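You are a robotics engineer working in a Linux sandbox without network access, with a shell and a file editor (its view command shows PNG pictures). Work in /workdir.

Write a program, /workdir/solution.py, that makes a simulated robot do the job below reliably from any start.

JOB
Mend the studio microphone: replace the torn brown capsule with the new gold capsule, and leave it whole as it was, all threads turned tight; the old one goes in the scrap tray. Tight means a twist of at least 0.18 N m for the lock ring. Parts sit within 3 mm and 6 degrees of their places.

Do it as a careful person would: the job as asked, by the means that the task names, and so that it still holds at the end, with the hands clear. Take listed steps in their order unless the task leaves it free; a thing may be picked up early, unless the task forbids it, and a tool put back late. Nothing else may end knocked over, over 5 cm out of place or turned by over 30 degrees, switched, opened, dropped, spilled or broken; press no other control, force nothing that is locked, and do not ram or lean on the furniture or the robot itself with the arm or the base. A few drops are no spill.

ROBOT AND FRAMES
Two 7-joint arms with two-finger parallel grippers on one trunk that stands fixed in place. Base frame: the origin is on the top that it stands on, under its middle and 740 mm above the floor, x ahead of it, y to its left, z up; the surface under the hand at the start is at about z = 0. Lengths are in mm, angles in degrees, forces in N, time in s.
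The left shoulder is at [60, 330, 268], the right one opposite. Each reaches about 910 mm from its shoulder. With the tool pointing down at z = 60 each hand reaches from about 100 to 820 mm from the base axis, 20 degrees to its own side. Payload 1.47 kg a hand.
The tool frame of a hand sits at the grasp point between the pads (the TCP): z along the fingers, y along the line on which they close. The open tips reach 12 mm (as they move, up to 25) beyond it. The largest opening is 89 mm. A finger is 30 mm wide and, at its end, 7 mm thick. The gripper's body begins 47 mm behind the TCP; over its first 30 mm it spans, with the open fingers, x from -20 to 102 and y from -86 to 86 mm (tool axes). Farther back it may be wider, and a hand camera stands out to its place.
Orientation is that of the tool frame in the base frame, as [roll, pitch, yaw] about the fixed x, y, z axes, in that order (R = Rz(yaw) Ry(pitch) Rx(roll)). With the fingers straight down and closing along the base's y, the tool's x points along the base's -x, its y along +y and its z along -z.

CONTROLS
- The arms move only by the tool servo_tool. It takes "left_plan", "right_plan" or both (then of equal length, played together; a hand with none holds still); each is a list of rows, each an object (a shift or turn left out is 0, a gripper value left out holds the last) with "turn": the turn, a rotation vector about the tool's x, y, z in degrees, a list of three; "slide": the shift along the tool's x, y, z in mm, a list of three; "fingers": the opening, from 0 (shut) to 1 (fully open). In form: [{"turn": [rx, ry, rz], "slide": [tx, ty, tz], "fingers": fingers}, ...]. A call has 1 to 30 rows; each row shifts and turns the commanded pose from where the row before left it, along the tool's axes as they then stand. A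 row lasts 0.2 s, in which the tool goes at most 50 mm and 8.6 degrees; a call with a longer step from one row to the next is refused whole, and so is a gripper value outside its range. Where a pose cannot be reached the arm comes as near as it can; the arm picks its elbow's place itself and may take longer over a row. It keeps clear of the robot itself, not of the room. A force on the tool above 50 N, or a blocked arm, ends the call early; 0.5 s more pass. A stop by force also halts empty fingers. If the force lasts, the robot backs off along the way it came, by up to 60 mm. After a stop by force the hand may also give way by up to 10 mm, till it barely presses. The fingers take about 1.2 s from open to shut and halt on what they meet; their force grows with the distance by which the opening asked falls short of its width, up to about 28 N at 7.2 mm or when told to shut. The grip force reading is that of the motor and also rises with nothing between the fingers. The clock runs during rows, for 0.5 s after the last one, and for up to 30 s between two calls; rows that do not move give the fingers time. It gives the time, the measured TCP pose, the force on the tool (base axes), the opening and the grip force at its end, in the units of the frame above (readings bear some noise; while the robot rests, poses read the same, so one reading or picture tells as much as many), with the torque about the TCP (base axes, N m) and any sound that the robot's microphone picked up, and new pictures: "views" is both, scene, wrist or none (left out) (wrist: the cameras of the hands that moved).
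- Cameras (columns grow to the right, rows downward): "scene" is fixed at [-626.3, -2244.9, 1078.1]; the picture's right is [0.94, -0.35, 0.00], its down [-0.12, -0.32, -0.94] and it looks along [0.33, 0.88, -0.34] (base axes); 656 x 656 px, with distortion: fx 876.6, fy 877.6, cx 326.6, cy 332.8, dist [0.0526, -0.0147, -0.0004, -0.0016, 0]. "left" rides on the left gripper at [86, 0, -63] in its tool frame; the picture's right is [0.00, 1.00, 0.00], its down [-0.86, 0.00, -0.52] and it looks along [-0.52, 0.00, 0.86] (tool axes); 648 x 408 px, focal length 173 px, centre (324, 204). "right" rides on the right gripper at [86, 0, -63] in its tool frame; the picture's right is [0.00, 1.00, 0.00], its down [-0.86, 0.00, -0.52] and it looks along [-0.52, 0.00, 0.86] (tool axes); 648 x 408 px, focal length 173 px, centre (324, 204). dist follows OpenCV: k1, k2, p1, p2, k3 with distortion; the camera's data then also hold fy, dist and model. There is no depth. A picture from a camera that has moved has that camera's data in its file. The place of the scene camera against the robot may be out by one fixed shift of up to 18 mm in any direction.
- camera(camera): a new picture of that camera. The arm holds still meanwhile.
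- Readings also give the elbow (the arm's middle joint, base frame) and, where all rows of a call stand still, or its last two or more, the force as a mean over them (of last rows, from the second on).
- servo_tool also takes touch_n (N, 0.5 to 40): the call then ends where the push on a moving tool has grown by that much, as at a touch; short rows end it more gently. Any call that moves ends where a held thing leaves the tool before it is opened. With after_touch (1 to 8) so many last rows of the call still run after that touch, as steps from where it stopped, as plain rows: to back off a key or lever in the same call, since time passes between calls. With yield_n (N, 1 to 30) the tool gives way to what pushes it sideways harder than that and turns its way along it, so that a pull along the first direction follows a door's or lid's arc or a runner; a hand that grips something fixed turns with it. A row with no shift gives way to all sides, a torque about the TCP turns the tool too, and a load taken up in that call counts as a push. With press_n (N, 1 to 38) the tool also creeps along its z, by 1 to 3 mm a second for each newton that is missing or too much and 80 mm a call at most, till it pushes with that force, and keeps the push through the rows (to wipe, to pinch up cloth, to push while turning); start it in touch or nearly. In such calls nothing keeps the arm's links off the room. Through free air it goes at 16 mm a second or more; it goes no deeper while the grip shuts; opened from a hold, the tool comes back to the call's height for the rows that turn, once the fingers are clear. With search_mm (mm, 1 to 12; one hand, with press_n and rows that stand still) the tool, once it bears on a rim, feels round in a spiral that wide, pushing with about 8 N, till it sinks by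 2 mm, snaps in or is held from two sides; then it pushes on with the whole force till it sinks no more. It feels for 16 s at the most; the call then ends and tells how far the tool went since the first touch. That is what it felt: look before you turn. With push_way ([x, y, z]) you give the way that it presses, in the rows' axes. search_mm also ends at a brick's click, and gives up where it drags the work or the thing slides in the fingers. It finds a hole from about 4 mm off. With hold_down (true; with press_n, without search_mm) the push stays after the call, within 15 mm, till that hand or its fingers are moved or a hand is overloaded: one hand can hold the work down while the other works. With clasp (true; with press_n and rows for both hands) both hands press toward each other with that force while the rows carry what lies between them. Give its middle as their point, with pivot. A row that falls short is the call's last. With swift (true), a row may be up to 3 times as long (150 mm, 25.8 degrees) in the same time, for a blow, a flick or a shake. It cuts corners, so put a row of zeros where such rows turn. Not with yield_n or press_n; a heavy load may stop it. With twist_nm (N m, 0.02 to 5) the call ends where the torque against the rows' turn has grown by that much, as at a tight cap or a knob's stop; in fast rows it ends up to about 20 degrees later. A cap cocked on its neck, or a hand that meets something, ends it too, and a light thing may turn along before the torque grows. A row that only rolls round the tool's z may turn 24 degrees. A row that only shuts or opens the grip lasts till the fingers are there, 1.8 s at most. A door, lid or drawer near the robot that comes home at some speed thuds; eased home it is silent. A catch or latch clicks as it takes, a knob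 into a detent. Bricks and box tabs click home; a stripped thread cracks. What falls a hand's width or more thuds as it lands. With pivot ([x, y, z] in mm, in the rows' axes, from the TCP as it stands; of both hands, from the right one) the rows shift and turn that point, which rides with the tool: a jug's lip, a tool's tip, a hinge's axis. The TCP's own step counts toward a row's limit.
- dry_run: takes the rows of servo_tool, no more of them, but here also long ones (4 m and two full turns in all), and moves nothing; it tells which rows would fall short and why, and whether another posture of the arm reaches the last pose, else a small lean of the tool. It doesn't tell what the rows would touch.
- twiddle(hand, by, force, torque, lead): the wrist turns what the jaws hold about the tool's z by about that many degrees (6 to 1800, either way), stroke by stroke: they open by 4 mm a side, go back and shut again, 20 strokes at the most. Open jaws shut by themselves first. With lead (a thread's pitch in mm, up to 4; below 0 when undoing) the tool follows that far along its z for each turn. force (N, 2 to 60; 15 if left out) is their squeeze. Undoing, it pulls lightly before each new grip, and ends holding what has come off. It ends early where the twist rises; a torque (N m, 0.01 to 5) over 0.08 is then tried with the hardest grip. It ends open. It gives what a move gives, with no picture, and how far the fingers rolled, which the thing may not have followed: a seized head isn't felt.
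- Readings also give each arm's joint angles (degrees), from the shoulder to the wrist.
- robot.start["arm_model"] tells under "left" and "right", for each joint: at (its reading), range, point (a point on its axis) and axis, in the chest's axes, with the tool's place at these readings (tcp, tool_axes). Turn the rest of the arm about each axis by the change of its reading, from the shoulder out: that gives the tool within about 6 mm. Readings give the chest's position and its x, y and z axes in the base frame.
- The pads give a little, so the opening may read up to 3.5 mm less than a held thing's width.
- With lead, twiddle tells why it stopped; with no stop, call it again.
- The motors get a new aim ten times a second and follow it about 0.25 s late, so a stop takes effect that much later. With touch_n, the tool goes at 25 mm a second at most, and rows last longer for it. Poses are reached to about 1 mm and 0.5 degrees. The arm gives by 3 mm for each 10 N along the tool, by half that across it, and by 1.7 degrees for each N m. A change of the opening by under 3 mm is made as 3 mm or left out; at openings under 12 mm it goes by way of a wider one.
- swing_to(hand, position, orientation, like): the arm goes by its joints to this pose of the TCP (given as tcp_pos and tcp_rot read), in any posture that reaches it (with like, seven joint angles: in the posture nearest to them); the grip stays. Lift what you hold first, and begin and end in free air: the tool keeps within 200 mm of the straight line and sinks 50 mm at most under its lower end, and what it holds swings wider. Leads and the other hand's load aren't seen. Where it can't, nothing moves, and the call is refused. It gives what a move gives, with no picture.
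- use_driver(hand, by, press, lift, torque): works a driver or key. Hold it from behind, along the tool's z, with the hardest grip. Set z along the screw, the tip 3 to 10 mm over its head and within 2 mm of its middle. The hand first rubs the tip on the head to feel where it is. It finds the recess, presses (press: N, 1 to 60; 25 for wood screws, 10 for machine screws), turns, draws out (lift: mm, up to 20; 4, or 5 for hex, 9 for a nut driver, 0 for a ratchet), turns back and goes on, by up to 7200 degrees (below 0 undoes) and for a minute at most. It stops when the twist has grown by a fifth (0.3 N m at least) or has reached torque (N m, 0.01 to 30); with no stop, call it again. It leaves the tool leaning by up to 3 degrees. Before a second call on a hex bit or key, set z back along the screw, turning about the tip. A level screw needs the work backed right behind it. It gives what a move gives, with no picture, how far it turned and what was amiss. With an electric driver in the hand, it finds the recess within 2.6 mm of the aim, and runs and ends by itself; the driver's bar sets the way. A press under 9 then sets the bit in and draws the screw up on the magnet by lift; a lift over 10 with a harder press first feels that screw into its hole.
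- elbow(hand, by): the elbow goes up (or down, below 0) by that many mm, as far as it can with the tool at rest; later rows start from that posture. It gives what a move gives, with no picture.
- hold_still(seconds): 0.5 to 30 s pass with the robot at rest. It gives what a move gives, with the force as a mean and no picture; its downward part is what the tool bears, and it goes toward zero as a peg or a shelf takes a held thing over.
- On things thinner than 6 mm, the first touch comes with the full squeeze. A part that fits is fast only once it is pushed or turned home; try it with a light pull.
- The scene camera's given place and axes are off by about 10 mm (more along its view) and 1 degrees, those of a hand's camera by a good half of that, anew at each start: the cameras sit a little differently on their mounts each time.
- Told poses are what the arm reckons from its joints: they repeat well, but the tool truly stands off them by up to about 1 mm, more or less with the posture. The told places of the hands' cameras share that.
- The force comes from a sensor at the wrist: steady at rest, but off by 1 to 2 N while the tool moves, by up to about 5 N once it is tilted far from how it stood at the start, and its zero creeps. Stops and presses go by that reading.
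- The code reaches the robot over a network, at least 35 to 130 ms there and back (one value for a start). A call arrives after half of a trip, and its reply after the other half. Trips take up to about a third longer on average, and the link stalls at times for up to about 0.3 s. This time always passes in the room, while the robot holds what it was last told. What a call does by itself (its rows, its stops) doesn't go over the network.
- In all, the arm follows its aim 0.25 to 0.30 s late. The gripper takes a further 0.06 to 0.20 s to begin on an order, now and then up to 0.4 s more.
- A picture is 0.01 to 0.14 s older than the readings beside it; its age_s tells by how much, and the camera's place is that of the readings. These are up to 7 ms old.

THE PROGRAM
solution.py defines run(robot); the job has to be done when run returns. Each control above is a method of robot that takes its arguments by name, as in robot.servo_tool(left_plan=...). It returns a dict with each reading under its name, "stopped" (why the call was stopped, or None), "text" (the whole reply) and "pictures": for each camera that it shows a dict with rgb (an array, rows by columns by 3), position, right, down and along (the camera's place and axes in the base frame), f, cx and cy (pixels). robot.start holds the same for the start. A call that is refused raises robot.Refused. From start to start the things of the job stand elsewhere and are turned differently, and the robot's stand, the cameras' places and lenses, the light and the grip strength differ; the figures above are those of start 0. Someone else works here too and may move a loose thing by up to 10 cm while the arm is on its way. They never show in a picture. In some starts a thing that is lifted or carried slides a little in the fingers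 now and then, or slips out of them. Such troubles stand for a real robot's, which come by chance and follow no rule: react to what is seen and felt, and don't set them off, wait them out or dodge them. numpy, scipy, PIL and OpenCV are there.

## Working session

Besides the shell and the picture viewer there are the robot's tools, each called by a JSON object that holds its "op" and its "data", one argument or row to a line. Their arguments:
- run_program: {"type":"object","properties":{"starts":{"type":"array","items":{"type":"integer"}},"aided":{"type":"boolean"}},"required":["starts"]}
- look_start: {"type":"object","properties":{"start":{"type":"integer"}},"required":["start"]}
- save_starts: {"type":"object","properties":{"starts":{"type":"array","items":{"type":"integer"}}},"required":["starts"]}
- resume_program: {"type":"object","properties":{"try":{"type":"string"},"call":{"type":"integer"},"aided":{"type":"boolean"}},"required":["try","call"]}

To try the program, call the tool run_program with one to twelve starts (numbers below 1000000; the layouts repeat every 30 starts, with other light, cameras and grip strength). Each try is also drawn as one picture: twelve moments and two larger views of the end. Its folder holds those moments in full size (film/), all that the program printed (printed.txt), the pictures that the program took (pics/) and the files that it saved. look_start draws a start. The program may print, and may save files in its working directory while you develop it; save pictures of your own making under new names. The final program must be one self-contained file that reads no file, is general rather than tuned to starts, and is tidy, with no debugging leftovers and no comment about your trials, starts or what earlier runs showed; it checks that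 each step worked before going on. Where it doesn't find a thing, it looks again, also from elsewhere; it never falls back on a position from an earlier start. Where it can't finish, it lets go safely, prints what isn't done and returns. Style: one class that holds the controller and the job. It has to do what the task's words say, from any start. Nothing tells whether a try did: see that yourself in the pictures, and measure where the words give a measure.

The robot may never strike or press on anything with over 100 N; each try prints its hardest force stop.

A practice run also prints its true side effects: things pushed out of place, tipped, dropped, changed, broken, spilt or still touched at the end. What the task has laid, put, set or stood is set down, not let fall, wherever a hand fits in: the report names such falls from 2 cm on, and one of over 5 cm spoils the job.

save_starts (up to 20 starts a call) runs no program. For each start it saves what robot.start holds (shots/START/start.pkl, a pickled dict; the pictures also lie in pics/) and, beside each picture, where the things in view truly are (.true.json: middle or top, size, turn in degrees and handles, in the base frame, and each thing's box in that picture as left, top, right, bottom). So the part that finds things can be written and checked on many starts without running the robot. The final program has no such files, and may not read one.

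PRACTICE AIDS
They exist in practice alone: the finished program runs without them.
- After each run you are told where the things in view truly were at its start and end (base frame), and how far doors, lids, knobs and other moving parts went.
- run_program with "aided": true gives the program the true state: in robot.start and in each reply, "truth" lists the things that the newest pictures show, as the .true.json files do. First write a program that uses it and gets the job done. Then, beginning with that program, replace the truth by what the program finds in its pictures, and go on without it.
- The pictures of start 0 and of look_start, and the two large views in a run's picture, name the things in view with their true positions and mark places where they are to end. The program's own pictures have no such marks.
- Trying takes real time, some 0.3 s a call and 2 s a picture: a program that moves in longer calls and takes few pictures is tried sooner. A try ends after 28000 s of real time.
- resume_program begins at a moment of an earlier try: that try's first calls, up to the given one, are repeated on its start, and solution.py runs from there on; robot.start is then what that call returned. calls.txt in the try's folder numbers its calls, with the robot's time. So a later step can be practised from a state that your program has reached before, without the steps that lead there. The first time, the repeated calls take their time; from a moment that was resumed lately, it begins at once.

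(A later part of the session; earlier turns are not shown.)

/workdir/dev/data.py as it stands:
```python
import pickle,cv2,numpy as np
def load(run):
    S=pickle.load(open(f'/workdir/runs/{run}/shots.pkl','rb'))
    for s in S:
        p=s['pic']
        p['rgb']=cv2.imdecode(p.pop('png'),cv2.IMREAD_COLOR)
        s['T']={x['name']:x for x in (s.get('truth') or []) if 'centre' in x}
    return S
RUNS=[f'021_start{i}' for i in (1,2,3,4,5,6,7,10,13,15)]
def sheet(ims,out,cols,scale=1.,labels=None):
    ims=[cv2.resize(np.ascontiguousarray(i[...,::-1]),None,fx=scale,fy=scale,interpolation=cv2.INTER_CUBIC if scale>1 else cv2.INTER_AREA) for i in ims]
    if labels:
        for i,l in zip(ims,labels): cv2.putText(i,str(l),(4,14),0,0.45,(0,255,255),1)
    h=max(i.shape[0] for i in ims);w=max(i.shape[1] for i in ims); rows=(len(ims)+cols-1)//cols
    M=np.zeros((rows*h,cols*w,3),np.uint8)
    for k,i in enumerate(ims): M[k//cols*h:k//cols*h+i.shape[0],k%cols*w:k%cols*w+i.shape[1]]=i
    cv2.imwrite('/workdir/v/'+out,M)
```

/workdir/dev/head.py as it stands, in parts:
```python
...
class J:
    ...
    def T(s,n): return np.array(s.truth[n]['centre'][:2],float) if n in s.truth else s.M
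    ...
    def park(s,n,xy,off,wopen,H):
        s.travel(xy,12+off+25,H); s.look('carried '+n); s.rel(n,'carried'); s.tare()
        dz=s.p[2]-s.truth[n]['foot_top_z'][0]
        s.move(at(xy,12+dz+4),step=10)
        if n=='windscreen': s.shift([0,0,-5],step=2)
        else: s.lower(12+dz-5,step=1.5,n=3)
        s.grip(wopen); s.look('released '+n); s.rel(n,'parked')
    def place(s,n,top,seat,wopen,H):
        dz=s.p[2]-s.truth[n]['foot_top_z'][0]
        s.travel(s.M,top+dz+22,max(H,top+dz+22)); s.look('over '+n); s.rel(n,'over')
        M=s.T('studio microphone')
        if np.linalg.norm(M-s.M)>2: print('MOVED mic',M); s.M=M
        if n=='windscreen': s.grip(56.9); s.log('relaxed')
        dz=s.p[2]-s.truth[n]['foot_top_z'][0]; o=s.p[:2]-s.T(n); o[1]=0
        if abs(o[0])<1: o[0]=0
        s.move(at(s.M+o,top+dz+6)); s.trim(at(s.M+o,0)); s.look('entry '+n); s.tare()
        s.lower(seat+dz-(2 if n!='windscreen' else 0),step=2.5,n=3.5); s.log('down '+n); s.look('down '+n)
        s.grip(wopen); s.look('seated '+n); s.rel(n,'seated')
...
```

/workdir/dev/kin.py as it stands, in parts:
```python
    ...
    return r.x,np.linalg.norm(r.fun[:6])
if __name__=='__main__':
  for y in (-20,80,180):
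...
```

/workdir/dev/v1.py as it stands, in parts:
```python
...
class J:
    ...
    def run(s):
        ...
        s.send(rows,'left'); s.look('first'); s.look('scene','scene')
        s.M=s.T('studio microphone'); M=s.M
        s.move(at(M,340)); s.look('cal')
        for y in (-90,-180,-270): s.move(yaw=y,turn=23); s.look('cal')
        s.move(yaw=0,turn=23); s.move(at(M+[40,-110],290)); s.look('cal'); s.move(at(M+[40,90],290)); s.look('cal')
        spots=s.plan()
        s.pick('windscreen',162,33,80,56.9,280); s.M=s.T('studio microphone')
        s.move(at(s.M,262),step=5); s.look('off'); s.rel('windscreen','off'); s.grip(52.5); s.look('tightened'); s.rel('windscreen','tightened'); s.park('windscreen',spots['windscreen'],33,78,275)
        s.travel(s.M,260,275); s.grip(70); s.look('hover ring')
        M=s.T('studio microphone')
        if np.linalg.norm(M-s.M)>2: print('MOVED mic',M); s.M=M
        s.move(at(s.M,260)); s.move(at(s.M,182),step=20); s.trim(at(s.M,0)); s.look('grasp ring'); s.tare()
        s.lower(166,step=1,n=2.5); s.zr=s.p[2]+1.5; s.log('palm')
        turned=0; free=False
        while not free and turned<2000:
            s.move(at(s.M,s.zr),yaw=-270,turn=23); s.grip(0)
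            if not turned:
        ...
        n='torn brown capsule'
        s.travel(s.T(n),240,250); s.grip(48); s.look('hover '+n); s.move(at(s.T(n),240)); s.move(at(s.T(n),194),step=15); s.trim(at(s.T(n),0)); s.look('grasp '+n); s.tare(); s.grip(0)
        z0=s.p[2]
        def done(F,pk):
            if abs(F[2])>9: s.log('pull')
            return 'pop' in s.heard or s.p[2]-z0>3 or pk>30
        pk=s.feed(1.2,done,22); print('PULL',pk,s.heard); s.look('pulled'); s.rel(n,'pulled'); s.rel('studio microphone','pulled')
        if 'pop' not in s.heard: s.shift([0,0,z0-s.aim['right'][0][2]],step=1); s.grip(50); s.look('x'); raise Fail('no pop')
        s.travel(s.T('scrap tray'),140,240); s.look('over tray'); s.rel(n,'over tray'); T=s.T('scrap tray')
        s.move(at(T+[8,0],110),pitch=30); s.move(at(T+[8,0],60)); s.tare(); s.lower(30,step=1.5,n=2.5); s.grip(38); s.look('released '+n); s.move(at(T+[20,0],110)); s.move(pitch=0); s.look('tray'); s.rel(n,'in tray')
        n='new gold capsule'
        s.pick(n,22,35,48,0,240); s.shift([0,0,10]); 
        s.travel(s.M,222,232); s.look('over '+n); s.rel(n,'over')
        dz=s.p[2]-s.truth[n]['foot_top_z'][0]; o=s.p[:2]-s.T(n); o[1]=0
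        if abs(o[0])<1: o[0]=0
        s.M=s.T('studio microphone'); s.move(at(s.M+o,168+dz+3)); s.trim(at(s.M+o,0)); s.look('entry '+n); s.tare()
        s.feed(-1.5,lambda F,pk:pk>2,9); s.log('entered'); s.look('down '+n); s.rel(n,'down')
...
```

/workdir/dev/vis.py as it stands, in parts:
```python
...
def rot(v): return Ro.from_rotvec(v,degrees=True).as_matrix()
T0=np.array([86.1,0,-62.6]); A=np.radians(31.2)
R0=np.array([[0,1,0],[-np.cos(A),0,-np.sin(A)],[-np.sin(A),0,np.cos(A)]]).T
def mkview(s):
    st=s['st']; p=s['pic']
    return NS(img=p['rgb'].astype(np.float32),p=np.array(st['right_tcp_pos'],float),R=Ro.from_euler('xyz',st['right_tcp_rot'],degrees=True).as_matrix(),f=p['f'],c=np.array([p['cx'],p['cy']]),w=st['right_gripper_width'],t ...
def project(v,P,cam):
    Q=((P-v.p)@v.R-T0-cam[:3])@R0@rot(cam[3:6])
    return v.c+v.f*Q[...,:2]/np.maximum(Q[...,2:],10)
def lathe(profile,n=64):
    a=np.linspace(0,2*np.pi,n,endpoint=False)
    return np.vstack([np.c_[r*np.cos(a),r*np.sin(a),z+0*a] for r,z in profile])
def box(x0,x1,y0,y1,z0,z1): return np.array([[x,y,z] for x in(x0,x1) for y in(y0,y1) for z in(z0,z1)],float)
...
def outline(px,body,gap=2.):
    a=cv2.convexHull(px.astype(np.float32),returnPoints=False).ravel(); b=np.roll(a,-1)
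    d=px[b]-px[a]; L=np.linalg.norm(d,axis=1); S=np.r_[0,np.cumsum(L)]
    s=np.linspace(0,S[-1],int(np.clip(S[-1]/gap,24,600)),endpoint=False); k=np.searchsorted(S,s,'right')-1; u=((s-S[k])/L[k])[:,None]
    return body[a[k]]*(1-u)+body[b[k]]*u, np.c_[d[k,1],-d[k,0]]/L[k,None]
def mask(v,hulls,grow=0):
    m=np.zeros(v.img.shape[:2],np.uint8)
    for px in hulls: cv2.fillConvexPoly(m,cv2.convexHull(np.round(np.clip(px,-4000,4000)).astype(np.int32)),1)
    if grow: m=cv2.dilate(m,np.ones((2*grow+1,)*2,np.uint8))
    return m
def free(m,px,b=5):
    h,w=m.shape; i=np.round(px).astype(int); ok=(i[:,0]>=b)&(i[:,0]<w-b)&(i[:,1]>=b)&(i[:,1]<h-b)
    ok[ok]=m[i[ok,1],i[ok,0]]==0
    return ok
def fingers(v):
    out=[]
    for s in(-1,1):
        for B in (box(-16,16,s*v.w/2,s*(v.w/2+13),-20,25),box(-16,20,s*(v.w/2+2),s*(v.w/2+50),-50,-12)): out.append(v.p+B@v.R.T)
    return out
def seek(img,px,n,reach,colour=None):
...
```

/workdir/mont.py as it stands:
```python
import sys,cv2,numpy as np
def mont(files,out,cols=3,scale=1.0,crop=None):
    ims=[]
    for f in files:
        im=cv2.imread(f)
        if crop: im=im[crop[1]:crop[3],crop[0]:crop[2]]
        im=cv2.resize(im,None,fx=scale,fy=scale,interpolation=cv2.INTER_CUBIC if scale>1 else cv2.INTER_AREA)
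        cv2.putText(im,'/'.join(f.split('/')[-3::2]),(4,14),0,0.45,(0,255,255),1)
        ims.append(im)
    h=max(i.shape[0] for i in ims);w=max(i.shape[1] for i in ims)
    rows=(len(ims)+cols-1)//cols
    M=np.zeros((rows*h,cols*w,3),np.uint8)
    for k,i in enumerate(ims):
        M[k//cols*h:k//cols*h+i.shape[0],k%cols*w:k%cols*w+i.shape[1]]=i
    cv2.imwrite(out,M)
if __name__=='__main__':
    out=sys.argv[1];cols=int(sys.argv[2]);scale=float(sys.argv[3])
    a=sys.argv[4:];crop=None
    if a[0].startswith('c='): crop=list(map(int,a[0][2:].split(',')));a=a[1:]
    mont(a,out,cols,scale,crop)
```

View /workdir/v/a.png

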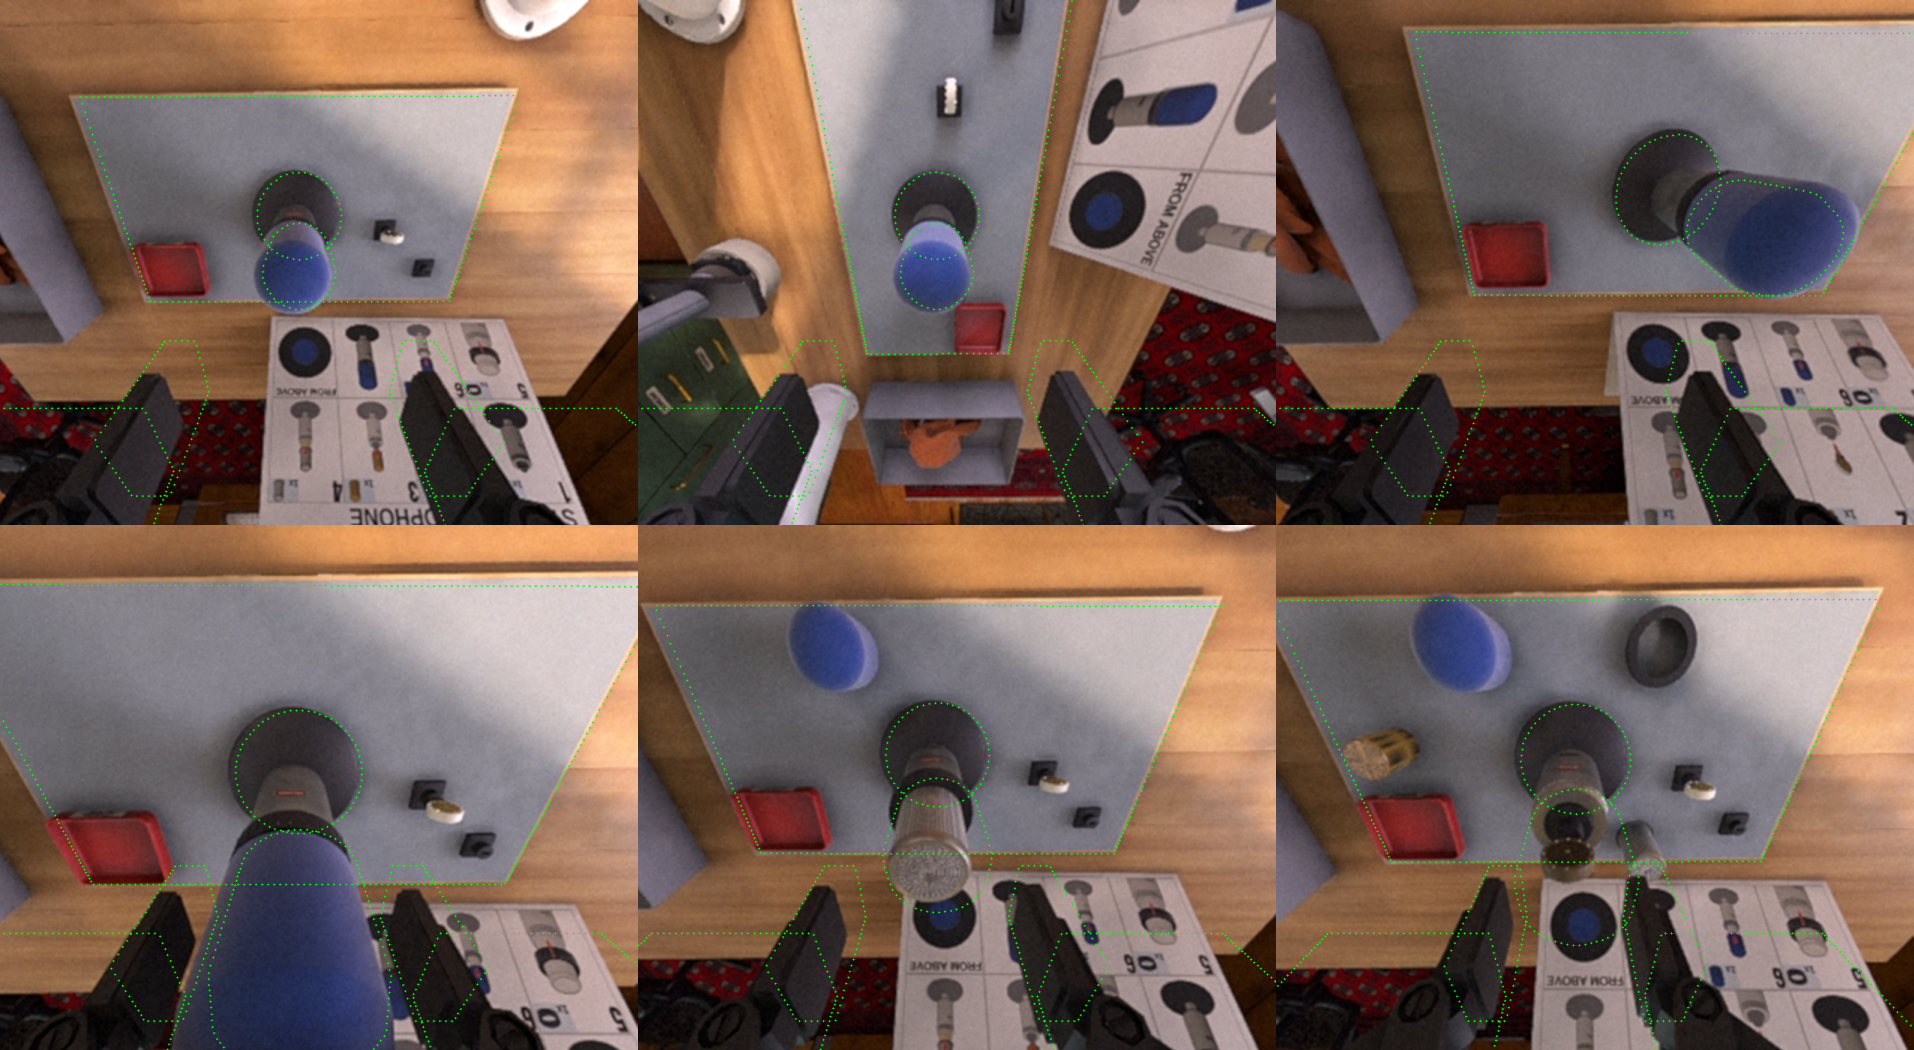

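```bash
cd /workdir/dev; cat > cal1.py <<'E'
from vis import *; from data import *
import sys
def proj(v,P,cam):
    Q=((P-v.p)@v.R-T0-cam[:3])@R0@rot(cam[3:6]); u=Q[...,:2]/np.maximum(Q[...,2:],10)
    u=u*(1+cam[6]/100+cam[7]/100*(u**2).sum(-1,keepdims=True))
    return v.c+cam[8:10]+v.f*u
def obstacles(v,M,S0):
    out=[lathe([(31,10),(31,226)],24)+M]
    return out
for run in RUNS[:10]:
  S=load(run); M=np.r_[S[2]['T']['studio microphone']['centre'][:2],12.]
  V=[mkview(S[i]) for i in (0,2,3,4,5,6,7,8,9)]
  for mode in (0,1):
    x=np.zeros(16); x[13:15]=140,260
    fr=[0,1,2,3,4,5,10,11,12,13,14]+([6,7,8,9] if mode else [])
    def board(x,P): return (P*[x[13],x[14],1])@rot([0,0,x[12]]).T+M+[x[10],x[11],0]
    for reach in (10,5,3,2,2):
        obs=[]
        for v in V:
            t=np.linspace(-.97,.97,60)[:,None]; o=np.ones_like(t)
            P=np.vstack([np.c_[o,t,0*o],np.c_[-o,t,0*o],np.c_[t,o,0*o],np.c_[t,-o,0*o]]); D=np.repeat([[0,1,0],[0,-1,0],[-1,0,0],[1,0,0]],60,0)*.01
            px=proj(v,board(x,P),x); d=proj(v,board(x,P+D),x)-px; n=np.c_[d[:,1],-d[:,0]]; n/=np.linalg.norm(n,axis=1)[:,None]
            n*=np.sign(((px-proj(v,board(x,P*.9),x))*n).sum(1))[:,None]
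            hide=mask(v,[proj(v,B,x) for B in fingers(v)+[lathe([(31,10),(31,226)],24)+M,box(30,120,-242,-138,0,24)+M]],4)
            ok=free(hide,px); P,px,n=P[ok],px[ok],n[ok]
            off,g=seek(v.img,px,n,reach,np.array([.75,-.0,-.75])); ok=g>4
            obs.append((v,P[ok],px[ok]+n[ok]*off[ok,None],n[ok]))
        def res(y):
            x[fr]=y; return np.concatenate([((proj(v,board(x,P),x)-q)*n).sum(1) for v,P,q,n in obs])
        r=least_squares(res,x[fr].copy(),loss='cauchy',f_scale=max(.3,reach/6)); x[fr]=r.x
    print(run,mode,x[:15],'n',len(r.fun),'mad %.2f'%np.median(abs(r.fun)))
E
python cal1.py
```

```text
021_start1 0 [ -5.31   4.19   6.35   0.01  -0.18   0.68   0.     0.     0.     0.     0.94  -1.43  -0.06 136.61 256.72] n 1280 mad 0.13
021_start1 1 [ -5.06   2.21   7.49  -0.02  -0.17   0.7   -0.47  -0.02  -0.91  -0.35   0.94  -1.5   -0.05 136.88 257.2 ] n 1307 mad 0.12
021_start2 0 [  2.63  -3.29  -3.74   0.28   0.16   0.44   0.     0.     0.     0.    -0.34   0.43   0.01 136.43 256.26] n 1343 mad 0.10
021_start2 1 [  2.66  -4.03  -3.64   0.31   0.16   0.43   0.03   0.02  -0.38  -0.12  -0.35   0.33   0.03 136.4  256.21] n 1374 mad 0.09
021_start3 0 [ -7.07   7.84  10.09  -0.18  -0.02  -0.37   0.     0.     0.     0.     0.27   0.02  -0.08 136.47 256.32] n 1406 mad 0.10
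021_start3 1 [ -6.75   8.44  10.59   0.    -0.08  -0.43  -0.31   0.03  -0.07  -1.05   0.22   0.08  -0.08 137.09 257.03] n 1398 mad 0.09
021_start4 0 [  2.09   1.15   4.37  -0.72   0.17  -0.08   0.     0.     0.     0.     0.05   0.11  -0.01 136.17 255.82] n 1390 mad 0.08
021_start4 1 [  1.99   1.28   4.31  -0.73   0.17  -0.08  -0.11   0.03   0.06   0.06   0.07   0.14  -0.   136.23 255.96] n 1396 mad 0.08
021_start5 0 [ -1.68   7.94   0.71   0.16   0.1   -0.08   0.     0.     0.     0.     0.64   0.47  -0.   136.52 256.09] n 1325 mad 0.13
021_start5 1 [ -1.86   6.67   1.66   0.18   0.04  -0.09  -0.38   0.04  -0.85  -0.26   0.69   0.28  -0.02 136.6  256.29] n 1352 mad 0.11
021_start6 0 [  1.02   1.52  -0.88  -0.07   0.22   0.15   0.     0.     0.     0.    -0.32  -0.01   0.09 136.24 255.92] n 1339 mad 0.13
021_start6 1 [  0.9    0.17  -0.53  -0.09   0.22   0.14  -0.25   0.02  -0.7    0.01  -0.33  -0.17   0.11 136.32 256.1 ] n 1395 mad 0.11
021_start7 0 [ -0.31  -0.91  -2.68   0.46  -0.51  -0.59   0.     0.     0.     0.    -0.65   0.41   0.09 136.49 256.24] n 1345 mad 0.10
021_start7 1 [ -0.24  -2.33  -3.16   0.48  -0.5   -0.62   0.18   0.01  -0.66   0.01  -0.66   0.26   0.14 136.47 256.2 ] n 1350 mad 0.11
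021_start10 0 [ -3.16  -1.82   1.86   0.56   0.05  -0.25   0.     0.     0.     0.     1.25   0.47  -0.12 136.55 256.76] n 1311 mad 0.12
021_start10 1 [ -3.02  -2.15   3.5    0.58   0.01  -0.25  -0.67   0.02  -0.36  -0.62   1.27   0.47  -0.13 136.92 257.21] n 1372 mad 0.09
021_start13 0 [ -4.    -2.08   6.76   0.28  -0.56   0.     0.     0.     0.     0.     1.     0.16  -0.1  136.2  255.9 ] n 1279 mad 0.12
021_start13 1 [ -3.94  -2.69   7.36   0.36  -0.58   0.    -0.33   0.03  -0.36  -0.52   1.02   0.12  -0.1  136.51 256.35] n 1276 mad 0.11
021_start15 0 [  4.88   3.81 -10.47  -0.15   0.49  -0.09   0.     0.     0.     0.    -0.66  -0.98   0.13 136.6  256.38] n 1386 mad 0.11
021_start15 1 [  4.94   2.27 -10.43  -0.05   0.5   -0.1    0.19  -0.    -0.72  -0.32  -0.68  -1.23   0.16 136.56 256.22] n 1412 mad 0.09
```

```bash
cd /workdir/dev; cat >> vis.py <<'E'
WOOD=np.array([.75,0,-.75]); DARK=np.ones(3)/1.7
def placed(P,x): return P@rot(x[3:6]).T+x[:3]
def grid(x0,x1,y0,y1,z0,z1): return box(x0,x1,y0,y1,z0,z1)
def fit(views,things,x,spread,reaches,hidden=lambda v,x:[]):
    """things: list of list of (points, colour); x: rows of 6, row 0 the camera."""
    x=np.array(x,float); x0=x.copy(); spread=np.array(spread,float); on=spread>0
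    for reach in reaches:
        obs=[]; total=0
        for v in views:
            cover=[project(v,B,x[0]) for B in fingers(v)+hidden(v,x)]
            items=[(k,B,c,project(v,placed(B,x[k]),x[0])) for k,th in enumerate(things,1) for B,c in th]
            for i,(k,B,c,hull) in enumerate(items):
                P,n=outline(hull,B); px=project(v,placed(P,x[k]),x[0])
                ok=free(mask(v,cover+[it[3] for it in items[i+1:]],2),px); total+=ok.sum()
                if ok.sum()<3: continue
                off,g=seek(v.img,px[ok],n[ok],reach,c); good=g>3
                obs.append((v,k,P[ok][good],(px[ok]+n[ok]*off[:,None])[good],n[ok][good]))
        scale=max(.3,reach/6)
        def res(y):
            x[on]=y
            return np.concatenate([((project(v,placed(P,x[k]),x[0])-q)*n).sum(1) for v,k,P,q,n in obs]+[np.zeros(1)])
        y=x[on].copy()
        for it in range(4):
            r=res(y); J=np.array([(res(y+e*.05)-r)/.05 for e in np.eye(len(y))]).T
            w=1/(1+(r/scale/(2 if it==0 else 1))**2)/scale**2/4; W=1/spread[on]**2
            y=y-np.linalg.solve(J.T@(J*w[:,None])+np.diag(W),J.T@(w*r)+W*(y-x0[on]))
        r=res(y)
    return x,(abs(r)<.7).sum()/max(total,1),total,obs
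MAT=np.array([[x,y,0] for x in np.linspace(-136.4,136.4,2) for y in np.linspace(-256.2,256.2,2)])
def draw(v,obs,x,sc=2):
    im=cv2.resize(v.img.astype(np.uint8),None,fx=sc,fy=sc,interpolation=cv2.INTER_CUBIC)
    for vv,k,P,q,n in obs:
        if vv is v:
            px=project(v,placed(P,x[k]),x[0])
            for a,b in zip(px,q):
                good=np.linalg.norm(a-b)<.7
                cv2.circle(im,tuple(np.round((b+.5)*sc-.5).astype(int)),1,(0,255,0) if good else (255,0,0),-1)
                if not good: cv2.circle(im,tuple(np.round((a+.5)*sc-.5).astype(int)),1,(255,255,0),-1)
    return im
E
cat > cal2.py <<'E'
from vis import *; from data import *
import pickle,time
out={}
for run in RUNS:
  S=load(run); M=np.r_[S[2]['T']['studio microphone']['centre'][:2],12.]
  V=[mkview(S[i]) for i in (0,2,3,4,5,6,7,8)]; t=time.time()
  x,q,n,obs=fit(V,[[(MAT,WOOD)]],[np.zeros(6),np.r_[M,0,0,0]],[[8,8,8,1,1,1],[10,10,0,0,0,3]],(10,5,3,2),lambda v,x:[lathe([(31,10),(31,226)],24)+M,box(30,120,-242,-138,0,24)+M])
  print(run,x[0],x[1]-np.r_[M,0,0,0],q,n,time.time()-t); out[run]=x
pickle.dump(out,open('cams.pkl','wb'))
E
python cal2.py
cat > dims.py <<'E'
from vis import *; from data import *
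import pickle,sys
C=pickle.load(open('cams.pkl','rb'))
D={r:load(r) for r in RUNS[:6]}
def dims(name,prof,p0,cases,colour,hidden=lambda v,c:[],show='a.png',reaches=(4,2,2)):
    """cases: (view,cam,centre,group)"""
    p=np.array(p0,float); G=sorted({c[3] for c in cases}); d=np.zeros((len(G),2)); nP=len(p)
    for reach in reaches:
        obs=[]
        for v,cam,c,g in cases:
            B=prof(p); gi=G.index(g); c2=c+np.r_[d[gi],0]; hull=project(v,B+c2,cam)
            Wt,n=outline(hull,np.eye(len(B),dtype=np.float32)); px=project(v,Wt@B+c2,cam)
            ok=free(mask(v,[project(v,H,cam) for H in fingers(v)+hidden(v,c)],2),px)
            if ok.sum()<3: continue
            off,gr=seek(v.img,px[ok],n[ok],reach,colour); good=gr>3
            import scipy.sparse as sp
            obs.append((v,cam,c,gi,sp.csr_matrix(Wt[ok][good]),(px[ok]+n[ok]*off[:,None])[good],n[ok][good]))
        def res(y):
            B=prof(y[:nP]); d=y[nP:].reshape(-1,2)
            return np.concatenate([((project(v,W@B+c+np.r_[d[gi],0],cam)-q)*n).sum(1) for v,cam,c,gi,W,q,n in obs]+[(y[:nP]-p0)*.05,y[nP:]*.3])
        r=least_squares(res,np.r_[p,d.ravel()],loss='cauchy',f_scale=.4,max_nfev=10); p=r.x[:nP]; d=r.x[nP:].reshape(-1,2)
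    print(name,p,'mad %.2f'%np.median(abs(r.fun)),'d mean',d.mean(0),'sd',d.std(0))
    ims=[]
    for v,cam,c,gi,W,q,n in obs[:: max(1,len(obs)//12)][:12]:
        px=project(v,W@prof(p)+c+np.r_[d[gi],0],cam); m=np.clip(px.mean(0),[100,100],[548,308]).astype(int)-100
        im=cv2.resize(v.img[m[1]:m[1]+200,m[0]:m[0]+200].astype(np.uint8),None,fx=2.4,fy=2.4,interpolation=cv2.INTER_CUBIC)
        for a,b in zip(px-m,q-m):
            good=np.linalg.norm(a-b)<.7
            cv2.circle(im,tuple(np.round((b+.5)*2.4-.5).astype(int)),1,(0,255,0) if good else (255,0,0),-1)
            if not good: cv2.circle(im,tuple(np.round((a+.5)*2.4-.5).astype(int)),1,(255,255,0),-1)
        ims.append(im)
    sheet(ims,show,4)
def cases(tags,name,z=None,zmax=999,zmin=-1,byrun=False):
    out=[]
    for r,S in D.items():
        off=C[r][1,:2]-S[2]['T']['studio microphone']['centre'][:2]
        for i,s in enumerate(S):
            if s['tag'] in tags and s['cam']=='right' and name in s['T'] and zmin<=s['T'][name]['foot_top_z'][0]<=zmax:
                t=s['T'][name]; c=np.r_[np.array(t['centre'][:2])+off,t['foot_top_z'][0] if z is None else z]
                out.append((mkview(s),C[r][0],c,r+str(c[2]>100)))
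    return out
if __name__=='__main__':
    dims('base',lambda p:lathe([(p[0],0),(p[0],p[1])]),[60,10],cases(['cal','hover windscreen','grasp windscreen','over tray','hover new gold capsule'],'studio microphone',12),DARK,lambda v,c:[lathe([(27,30),(31,130),(31,226)],24)+c])
    dims('foam',lambda p:lathe([(p[0],0),(p[0],p[1]),(p[2],62),(p[3],69),(p[4],73)]),[29,50,26,18,8],cases(['cal','hover windscreen','hover ring'],'windscreen'),WOOD,show='b.png')
E
python dims.py
```

```text
021_start1 [-5.2   4.48  6.92 -0.02 -0.18  0.65] [ 0.99 -1.43  0.    0.    0.   -0.05] 0.8172794117647059 2720 0.11208987236022949
021_start2 [ 2.01 -3.16 -3.79  0.35  0.15  0.44] [-0.37  0.39  0.    0.    0.    0.01] 0.866998850134151 2609 0.10772228240966797
021_start3 [-6.59  7.74 10.29 -0.24 -0.01 -0.36] [ 0.27  0.02  0.    0.    0.   -0.09] 0.9049387300408467 2693 0.1071162223815918
021_start4 [ 2.31  1.11  3.89 -0.73  0.16 -0.07] [ 0.04  0.13  0.    0.    0.   -0.01] 0.9045990117825922 2631 0.10687661170959473
021_start5 [-1.86  8.3   0.77  0.17  0.05 -0.07] [ 0.64  0.55  0.    0.    0.   -0.02] 0.8469778117827085 2614 0.10753846168518066
021_start6 [ 1.35  1.83 -1.21 -0.1   0.21  0.1 ] [-0.36 -0.05  0.    0.    0.    0.13] 0.873914684786712 2649 0.10872125625610352
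021_start7 [-0.03 -0.86 -2.56  0.41 -0.5  -0.64] [-0.63  0.28  0.    0.    0.    0.15] 0.8804139517056343 2609 0.10288715362548828
021_start10 [-2.73 -1.51  2.45  0.5   0.02 -0.26] [ 1.26  0.63  0.    0.    0.   -0.11] 0.8371212121212122 2640 0.10302948951721191
021_start13 [-3.18 -1.92  6.44  0.18 -0.58  0.  ] [ 0.99  0.17  0.    0.    0.   -0.11] 0.8327709036370454 2667 0.1009831428527832
021_start15 [  5.04   3.85 -10.2   -0.19   0.5   -0.11] [-0.67 -1.04  0.    0.    0.    0.13] 0.8924646781789639 2548 0.09712553024291992
base [59.32 11.11] mad 0.22 d mean [ 0.2  -0.05] sd [0.11 0.19]
foam [28.97 48.76 27.6  18.    8.  ] mad 0.36 d mean [0.43 0.27] sd [0.43 0.5 ]
```

View /workdir/v/b.png

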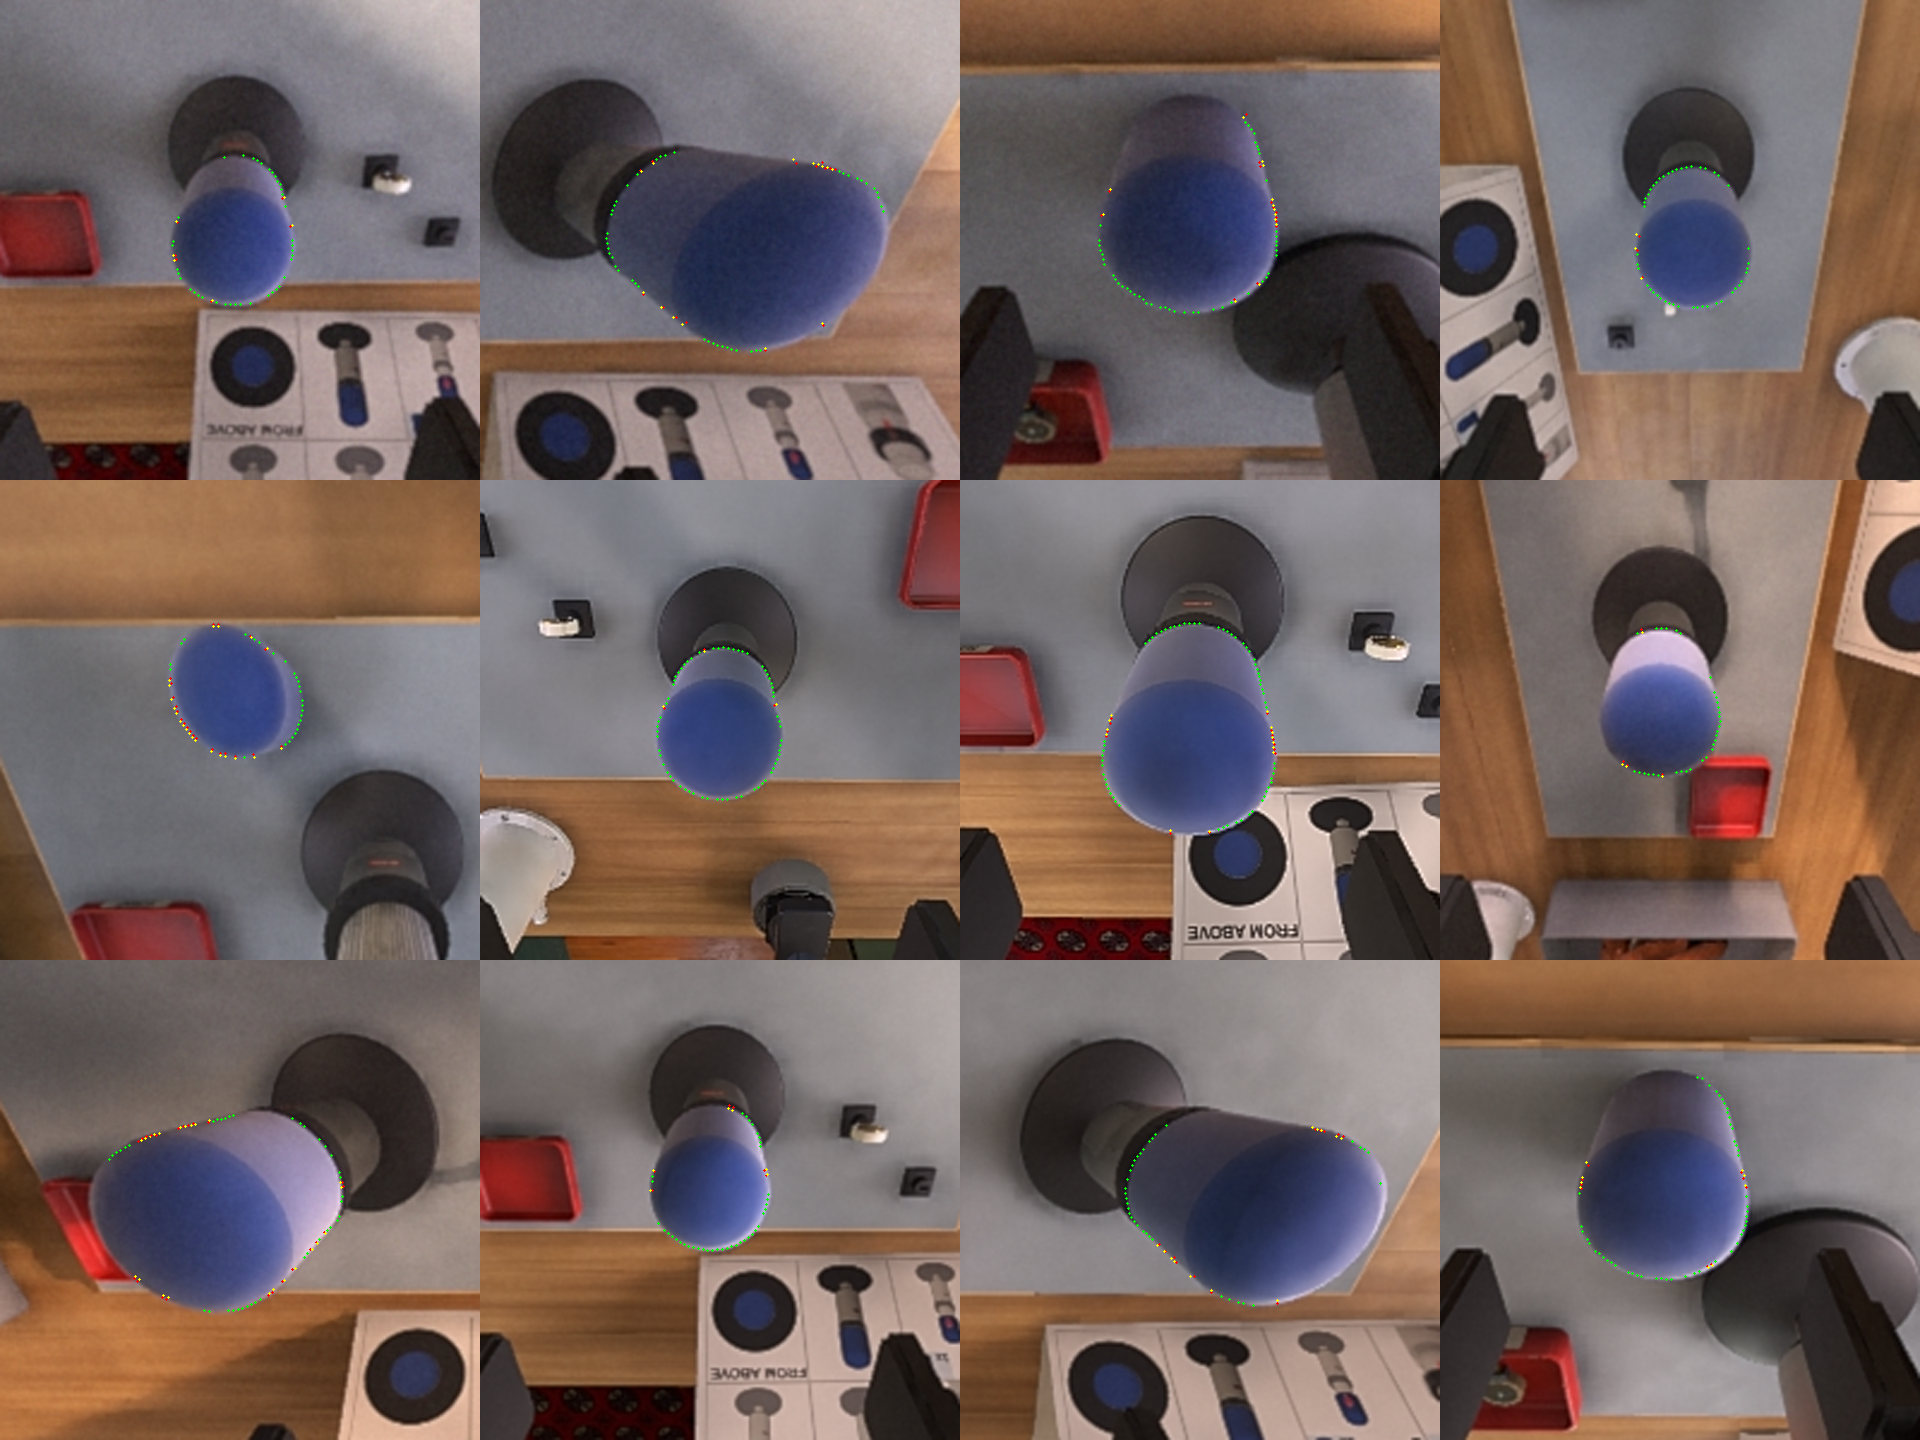

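```bash
cd /workdir/dev; python -c "
from data import *
ims=[]
for r in ('021_start2','021_start3','021_start7'):
    S=load(r); T={s['tag']:s for s in S}
    for t in ('hover torn brown capsule','grasp torn brown capsule','hover new gold capsule','grasp new gold capsule','over new gold capsule','seated new gold capsule'):
        ims.append(T[t]['pic']['rgb'][140:320,270:380])
sheet(ims,'a.png',6,2.9)
"
```

```text
(no output)
```

View /workdir/v/a.png

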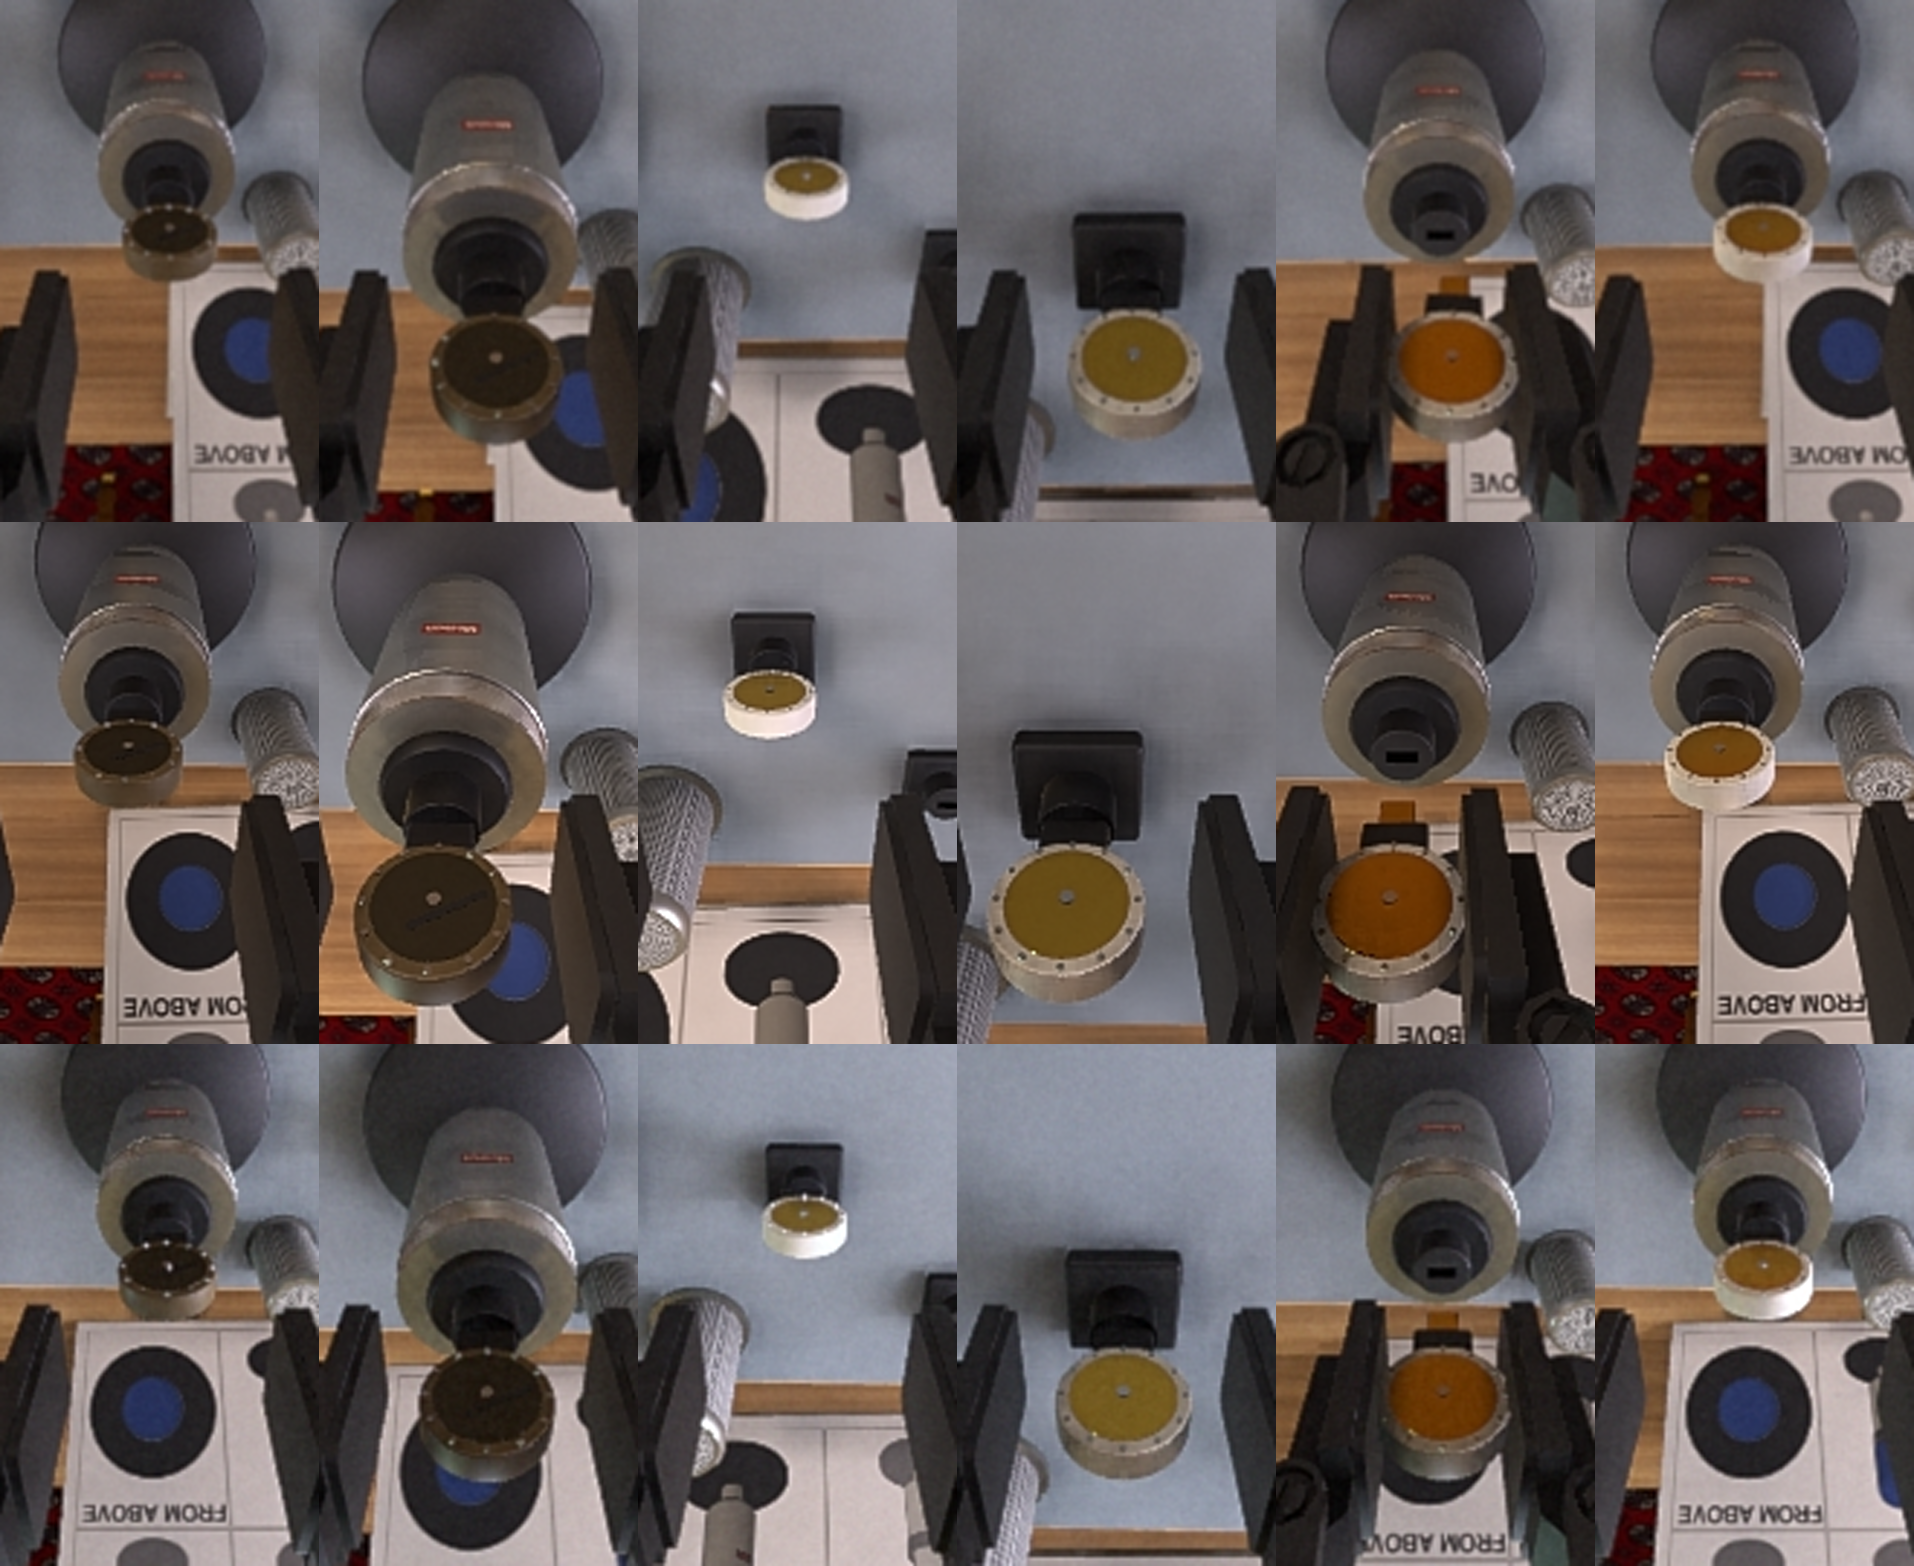

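```bash
cd /workdir/dev; cat > dims2.py <<'E'
from dims import *
def disc(r,x0,x1,z):
    P=lathe([(r,x0),(r,x1)]); return np.c_[P[:,2],P[:,0],P[:,1]+z]
dims('foam',lambda p:lathe([(p[0],0),(p[0],p[1]),(p[2],58),(p[3],64),(p[4],69),(8,72.5)]),[29,50,28,25,18],cases(['cal','hover windscreen','hover ring','released windscreen'],'windscreen'),None,show='a.png')
dims('ring',lambda p:lathe([(p[0],0),(p[0],p[1])]),[29,16],cases(['hover lock ring','grasp lock ring','hover head basket','released lock ring'],'lock ring',zmax=20),DARK,show='b.png')
dims('basket',lambda p:lathe([(p[0],4),(p[0],p[1]),(p[2],66)]),[21,61,18],cases(['hover head basket','hover ring'],'head basket'),None,show='c.png')
dims('flange',lambda p:lathe([(p[0],0),(p[0],p[1])]),[24.5,3],cases(['hover head basket','grasp head basket'],'head basket',zmax=20),None,lambda v,c:[lathe([(21,4),(21,66)],24)+c],show='d.png')
dims('screen',lambda p:lathe([(p[0],0),(p[0],p[1])]),[18.5,56],cases(['hover inner screen'],'inner screen'),None,show='e.png')
dims('shoulder',lambda p:lathe([(p[0],p[1]),(p[0],p[2])]),[16.5,140,146],cases(['over new gold capsule','grasp torn brown capsule','hover torn brown capsule'],'studio microphone',12),DARK,lambda v,c:[box(-5,5,-9,9,150,190)+c],show='f.png')
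dims('face',lambda p:disc(p[0],p[1],p[1],p[2]),[11,-4,29],cases(['hover new gold capsule','grasp new gold capsule','seated new gold capsule'],'new gold capsule'),-WOOD,show='g.png')
dims('disc',lambda p:disc(p[0],-p[1],p[1],p[2]),[14,4,29],cases(['hover new gold capsule','grasp new gold capsule','seated new gold capsule'],'new gold capsule'),None,show='h.png')
dims('holder',lambda p:box(-p[0],p[0],-p[1],p[1],0,p[2]),[14,14,6],cases(['hover new gold capsule','grasp new gold capsule','grasp ring'],'new gold capsule',12),DARK,lambda v,c:[disc(14,-4,4,39)+c,lathe([(9,0),(9,27)])+c],show='i.png')
E
python dims2.py; cd ../v; python ../mont.py j.png 2 0.5 a.png b.png c.png d.png;  python ../mont.py k.png 2 0.5 e.png f.png g.png i.png
```

```text
foam [28.92 53.64 28.44 27.12 18.87] mad 0.31 d mean [0.33 0.37] sd [0.41 0.5 ]
ring [28.85 15.81] mad 0.18 d mean [0.64 0.2 ] sd [0.37 0.57]
basket [20.83 63.81 19.88] mad 0.21 d mean [0.16 0.42] sd [0.33 0.58]
flange [24.31  3.29] mad 0.14 d mean [0.37 0.43] sd [0.3  0.79]
screen [18.18 54.9 ] mad 0.23 d mean [0.13 0.67] sd [0.46 0.5 ]
shoulder [ 15.88 139.32 141.5 ] mad 0.18 d mean [0.81 0.35] sd [0.41 0.37]
face [10.92 -4.43 29.75] mad 0.12 d mean [0.   0.53] sd [0.33 0.62]
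disc [13.84  3.8  29.33] mad 0.16 d mean [0.21 0.34] sd [0.26 0.56]
holder [13.92 14.57  7.41] mad 0.18 d mean [0.29 0.41] sd [0.29 0.52]
```

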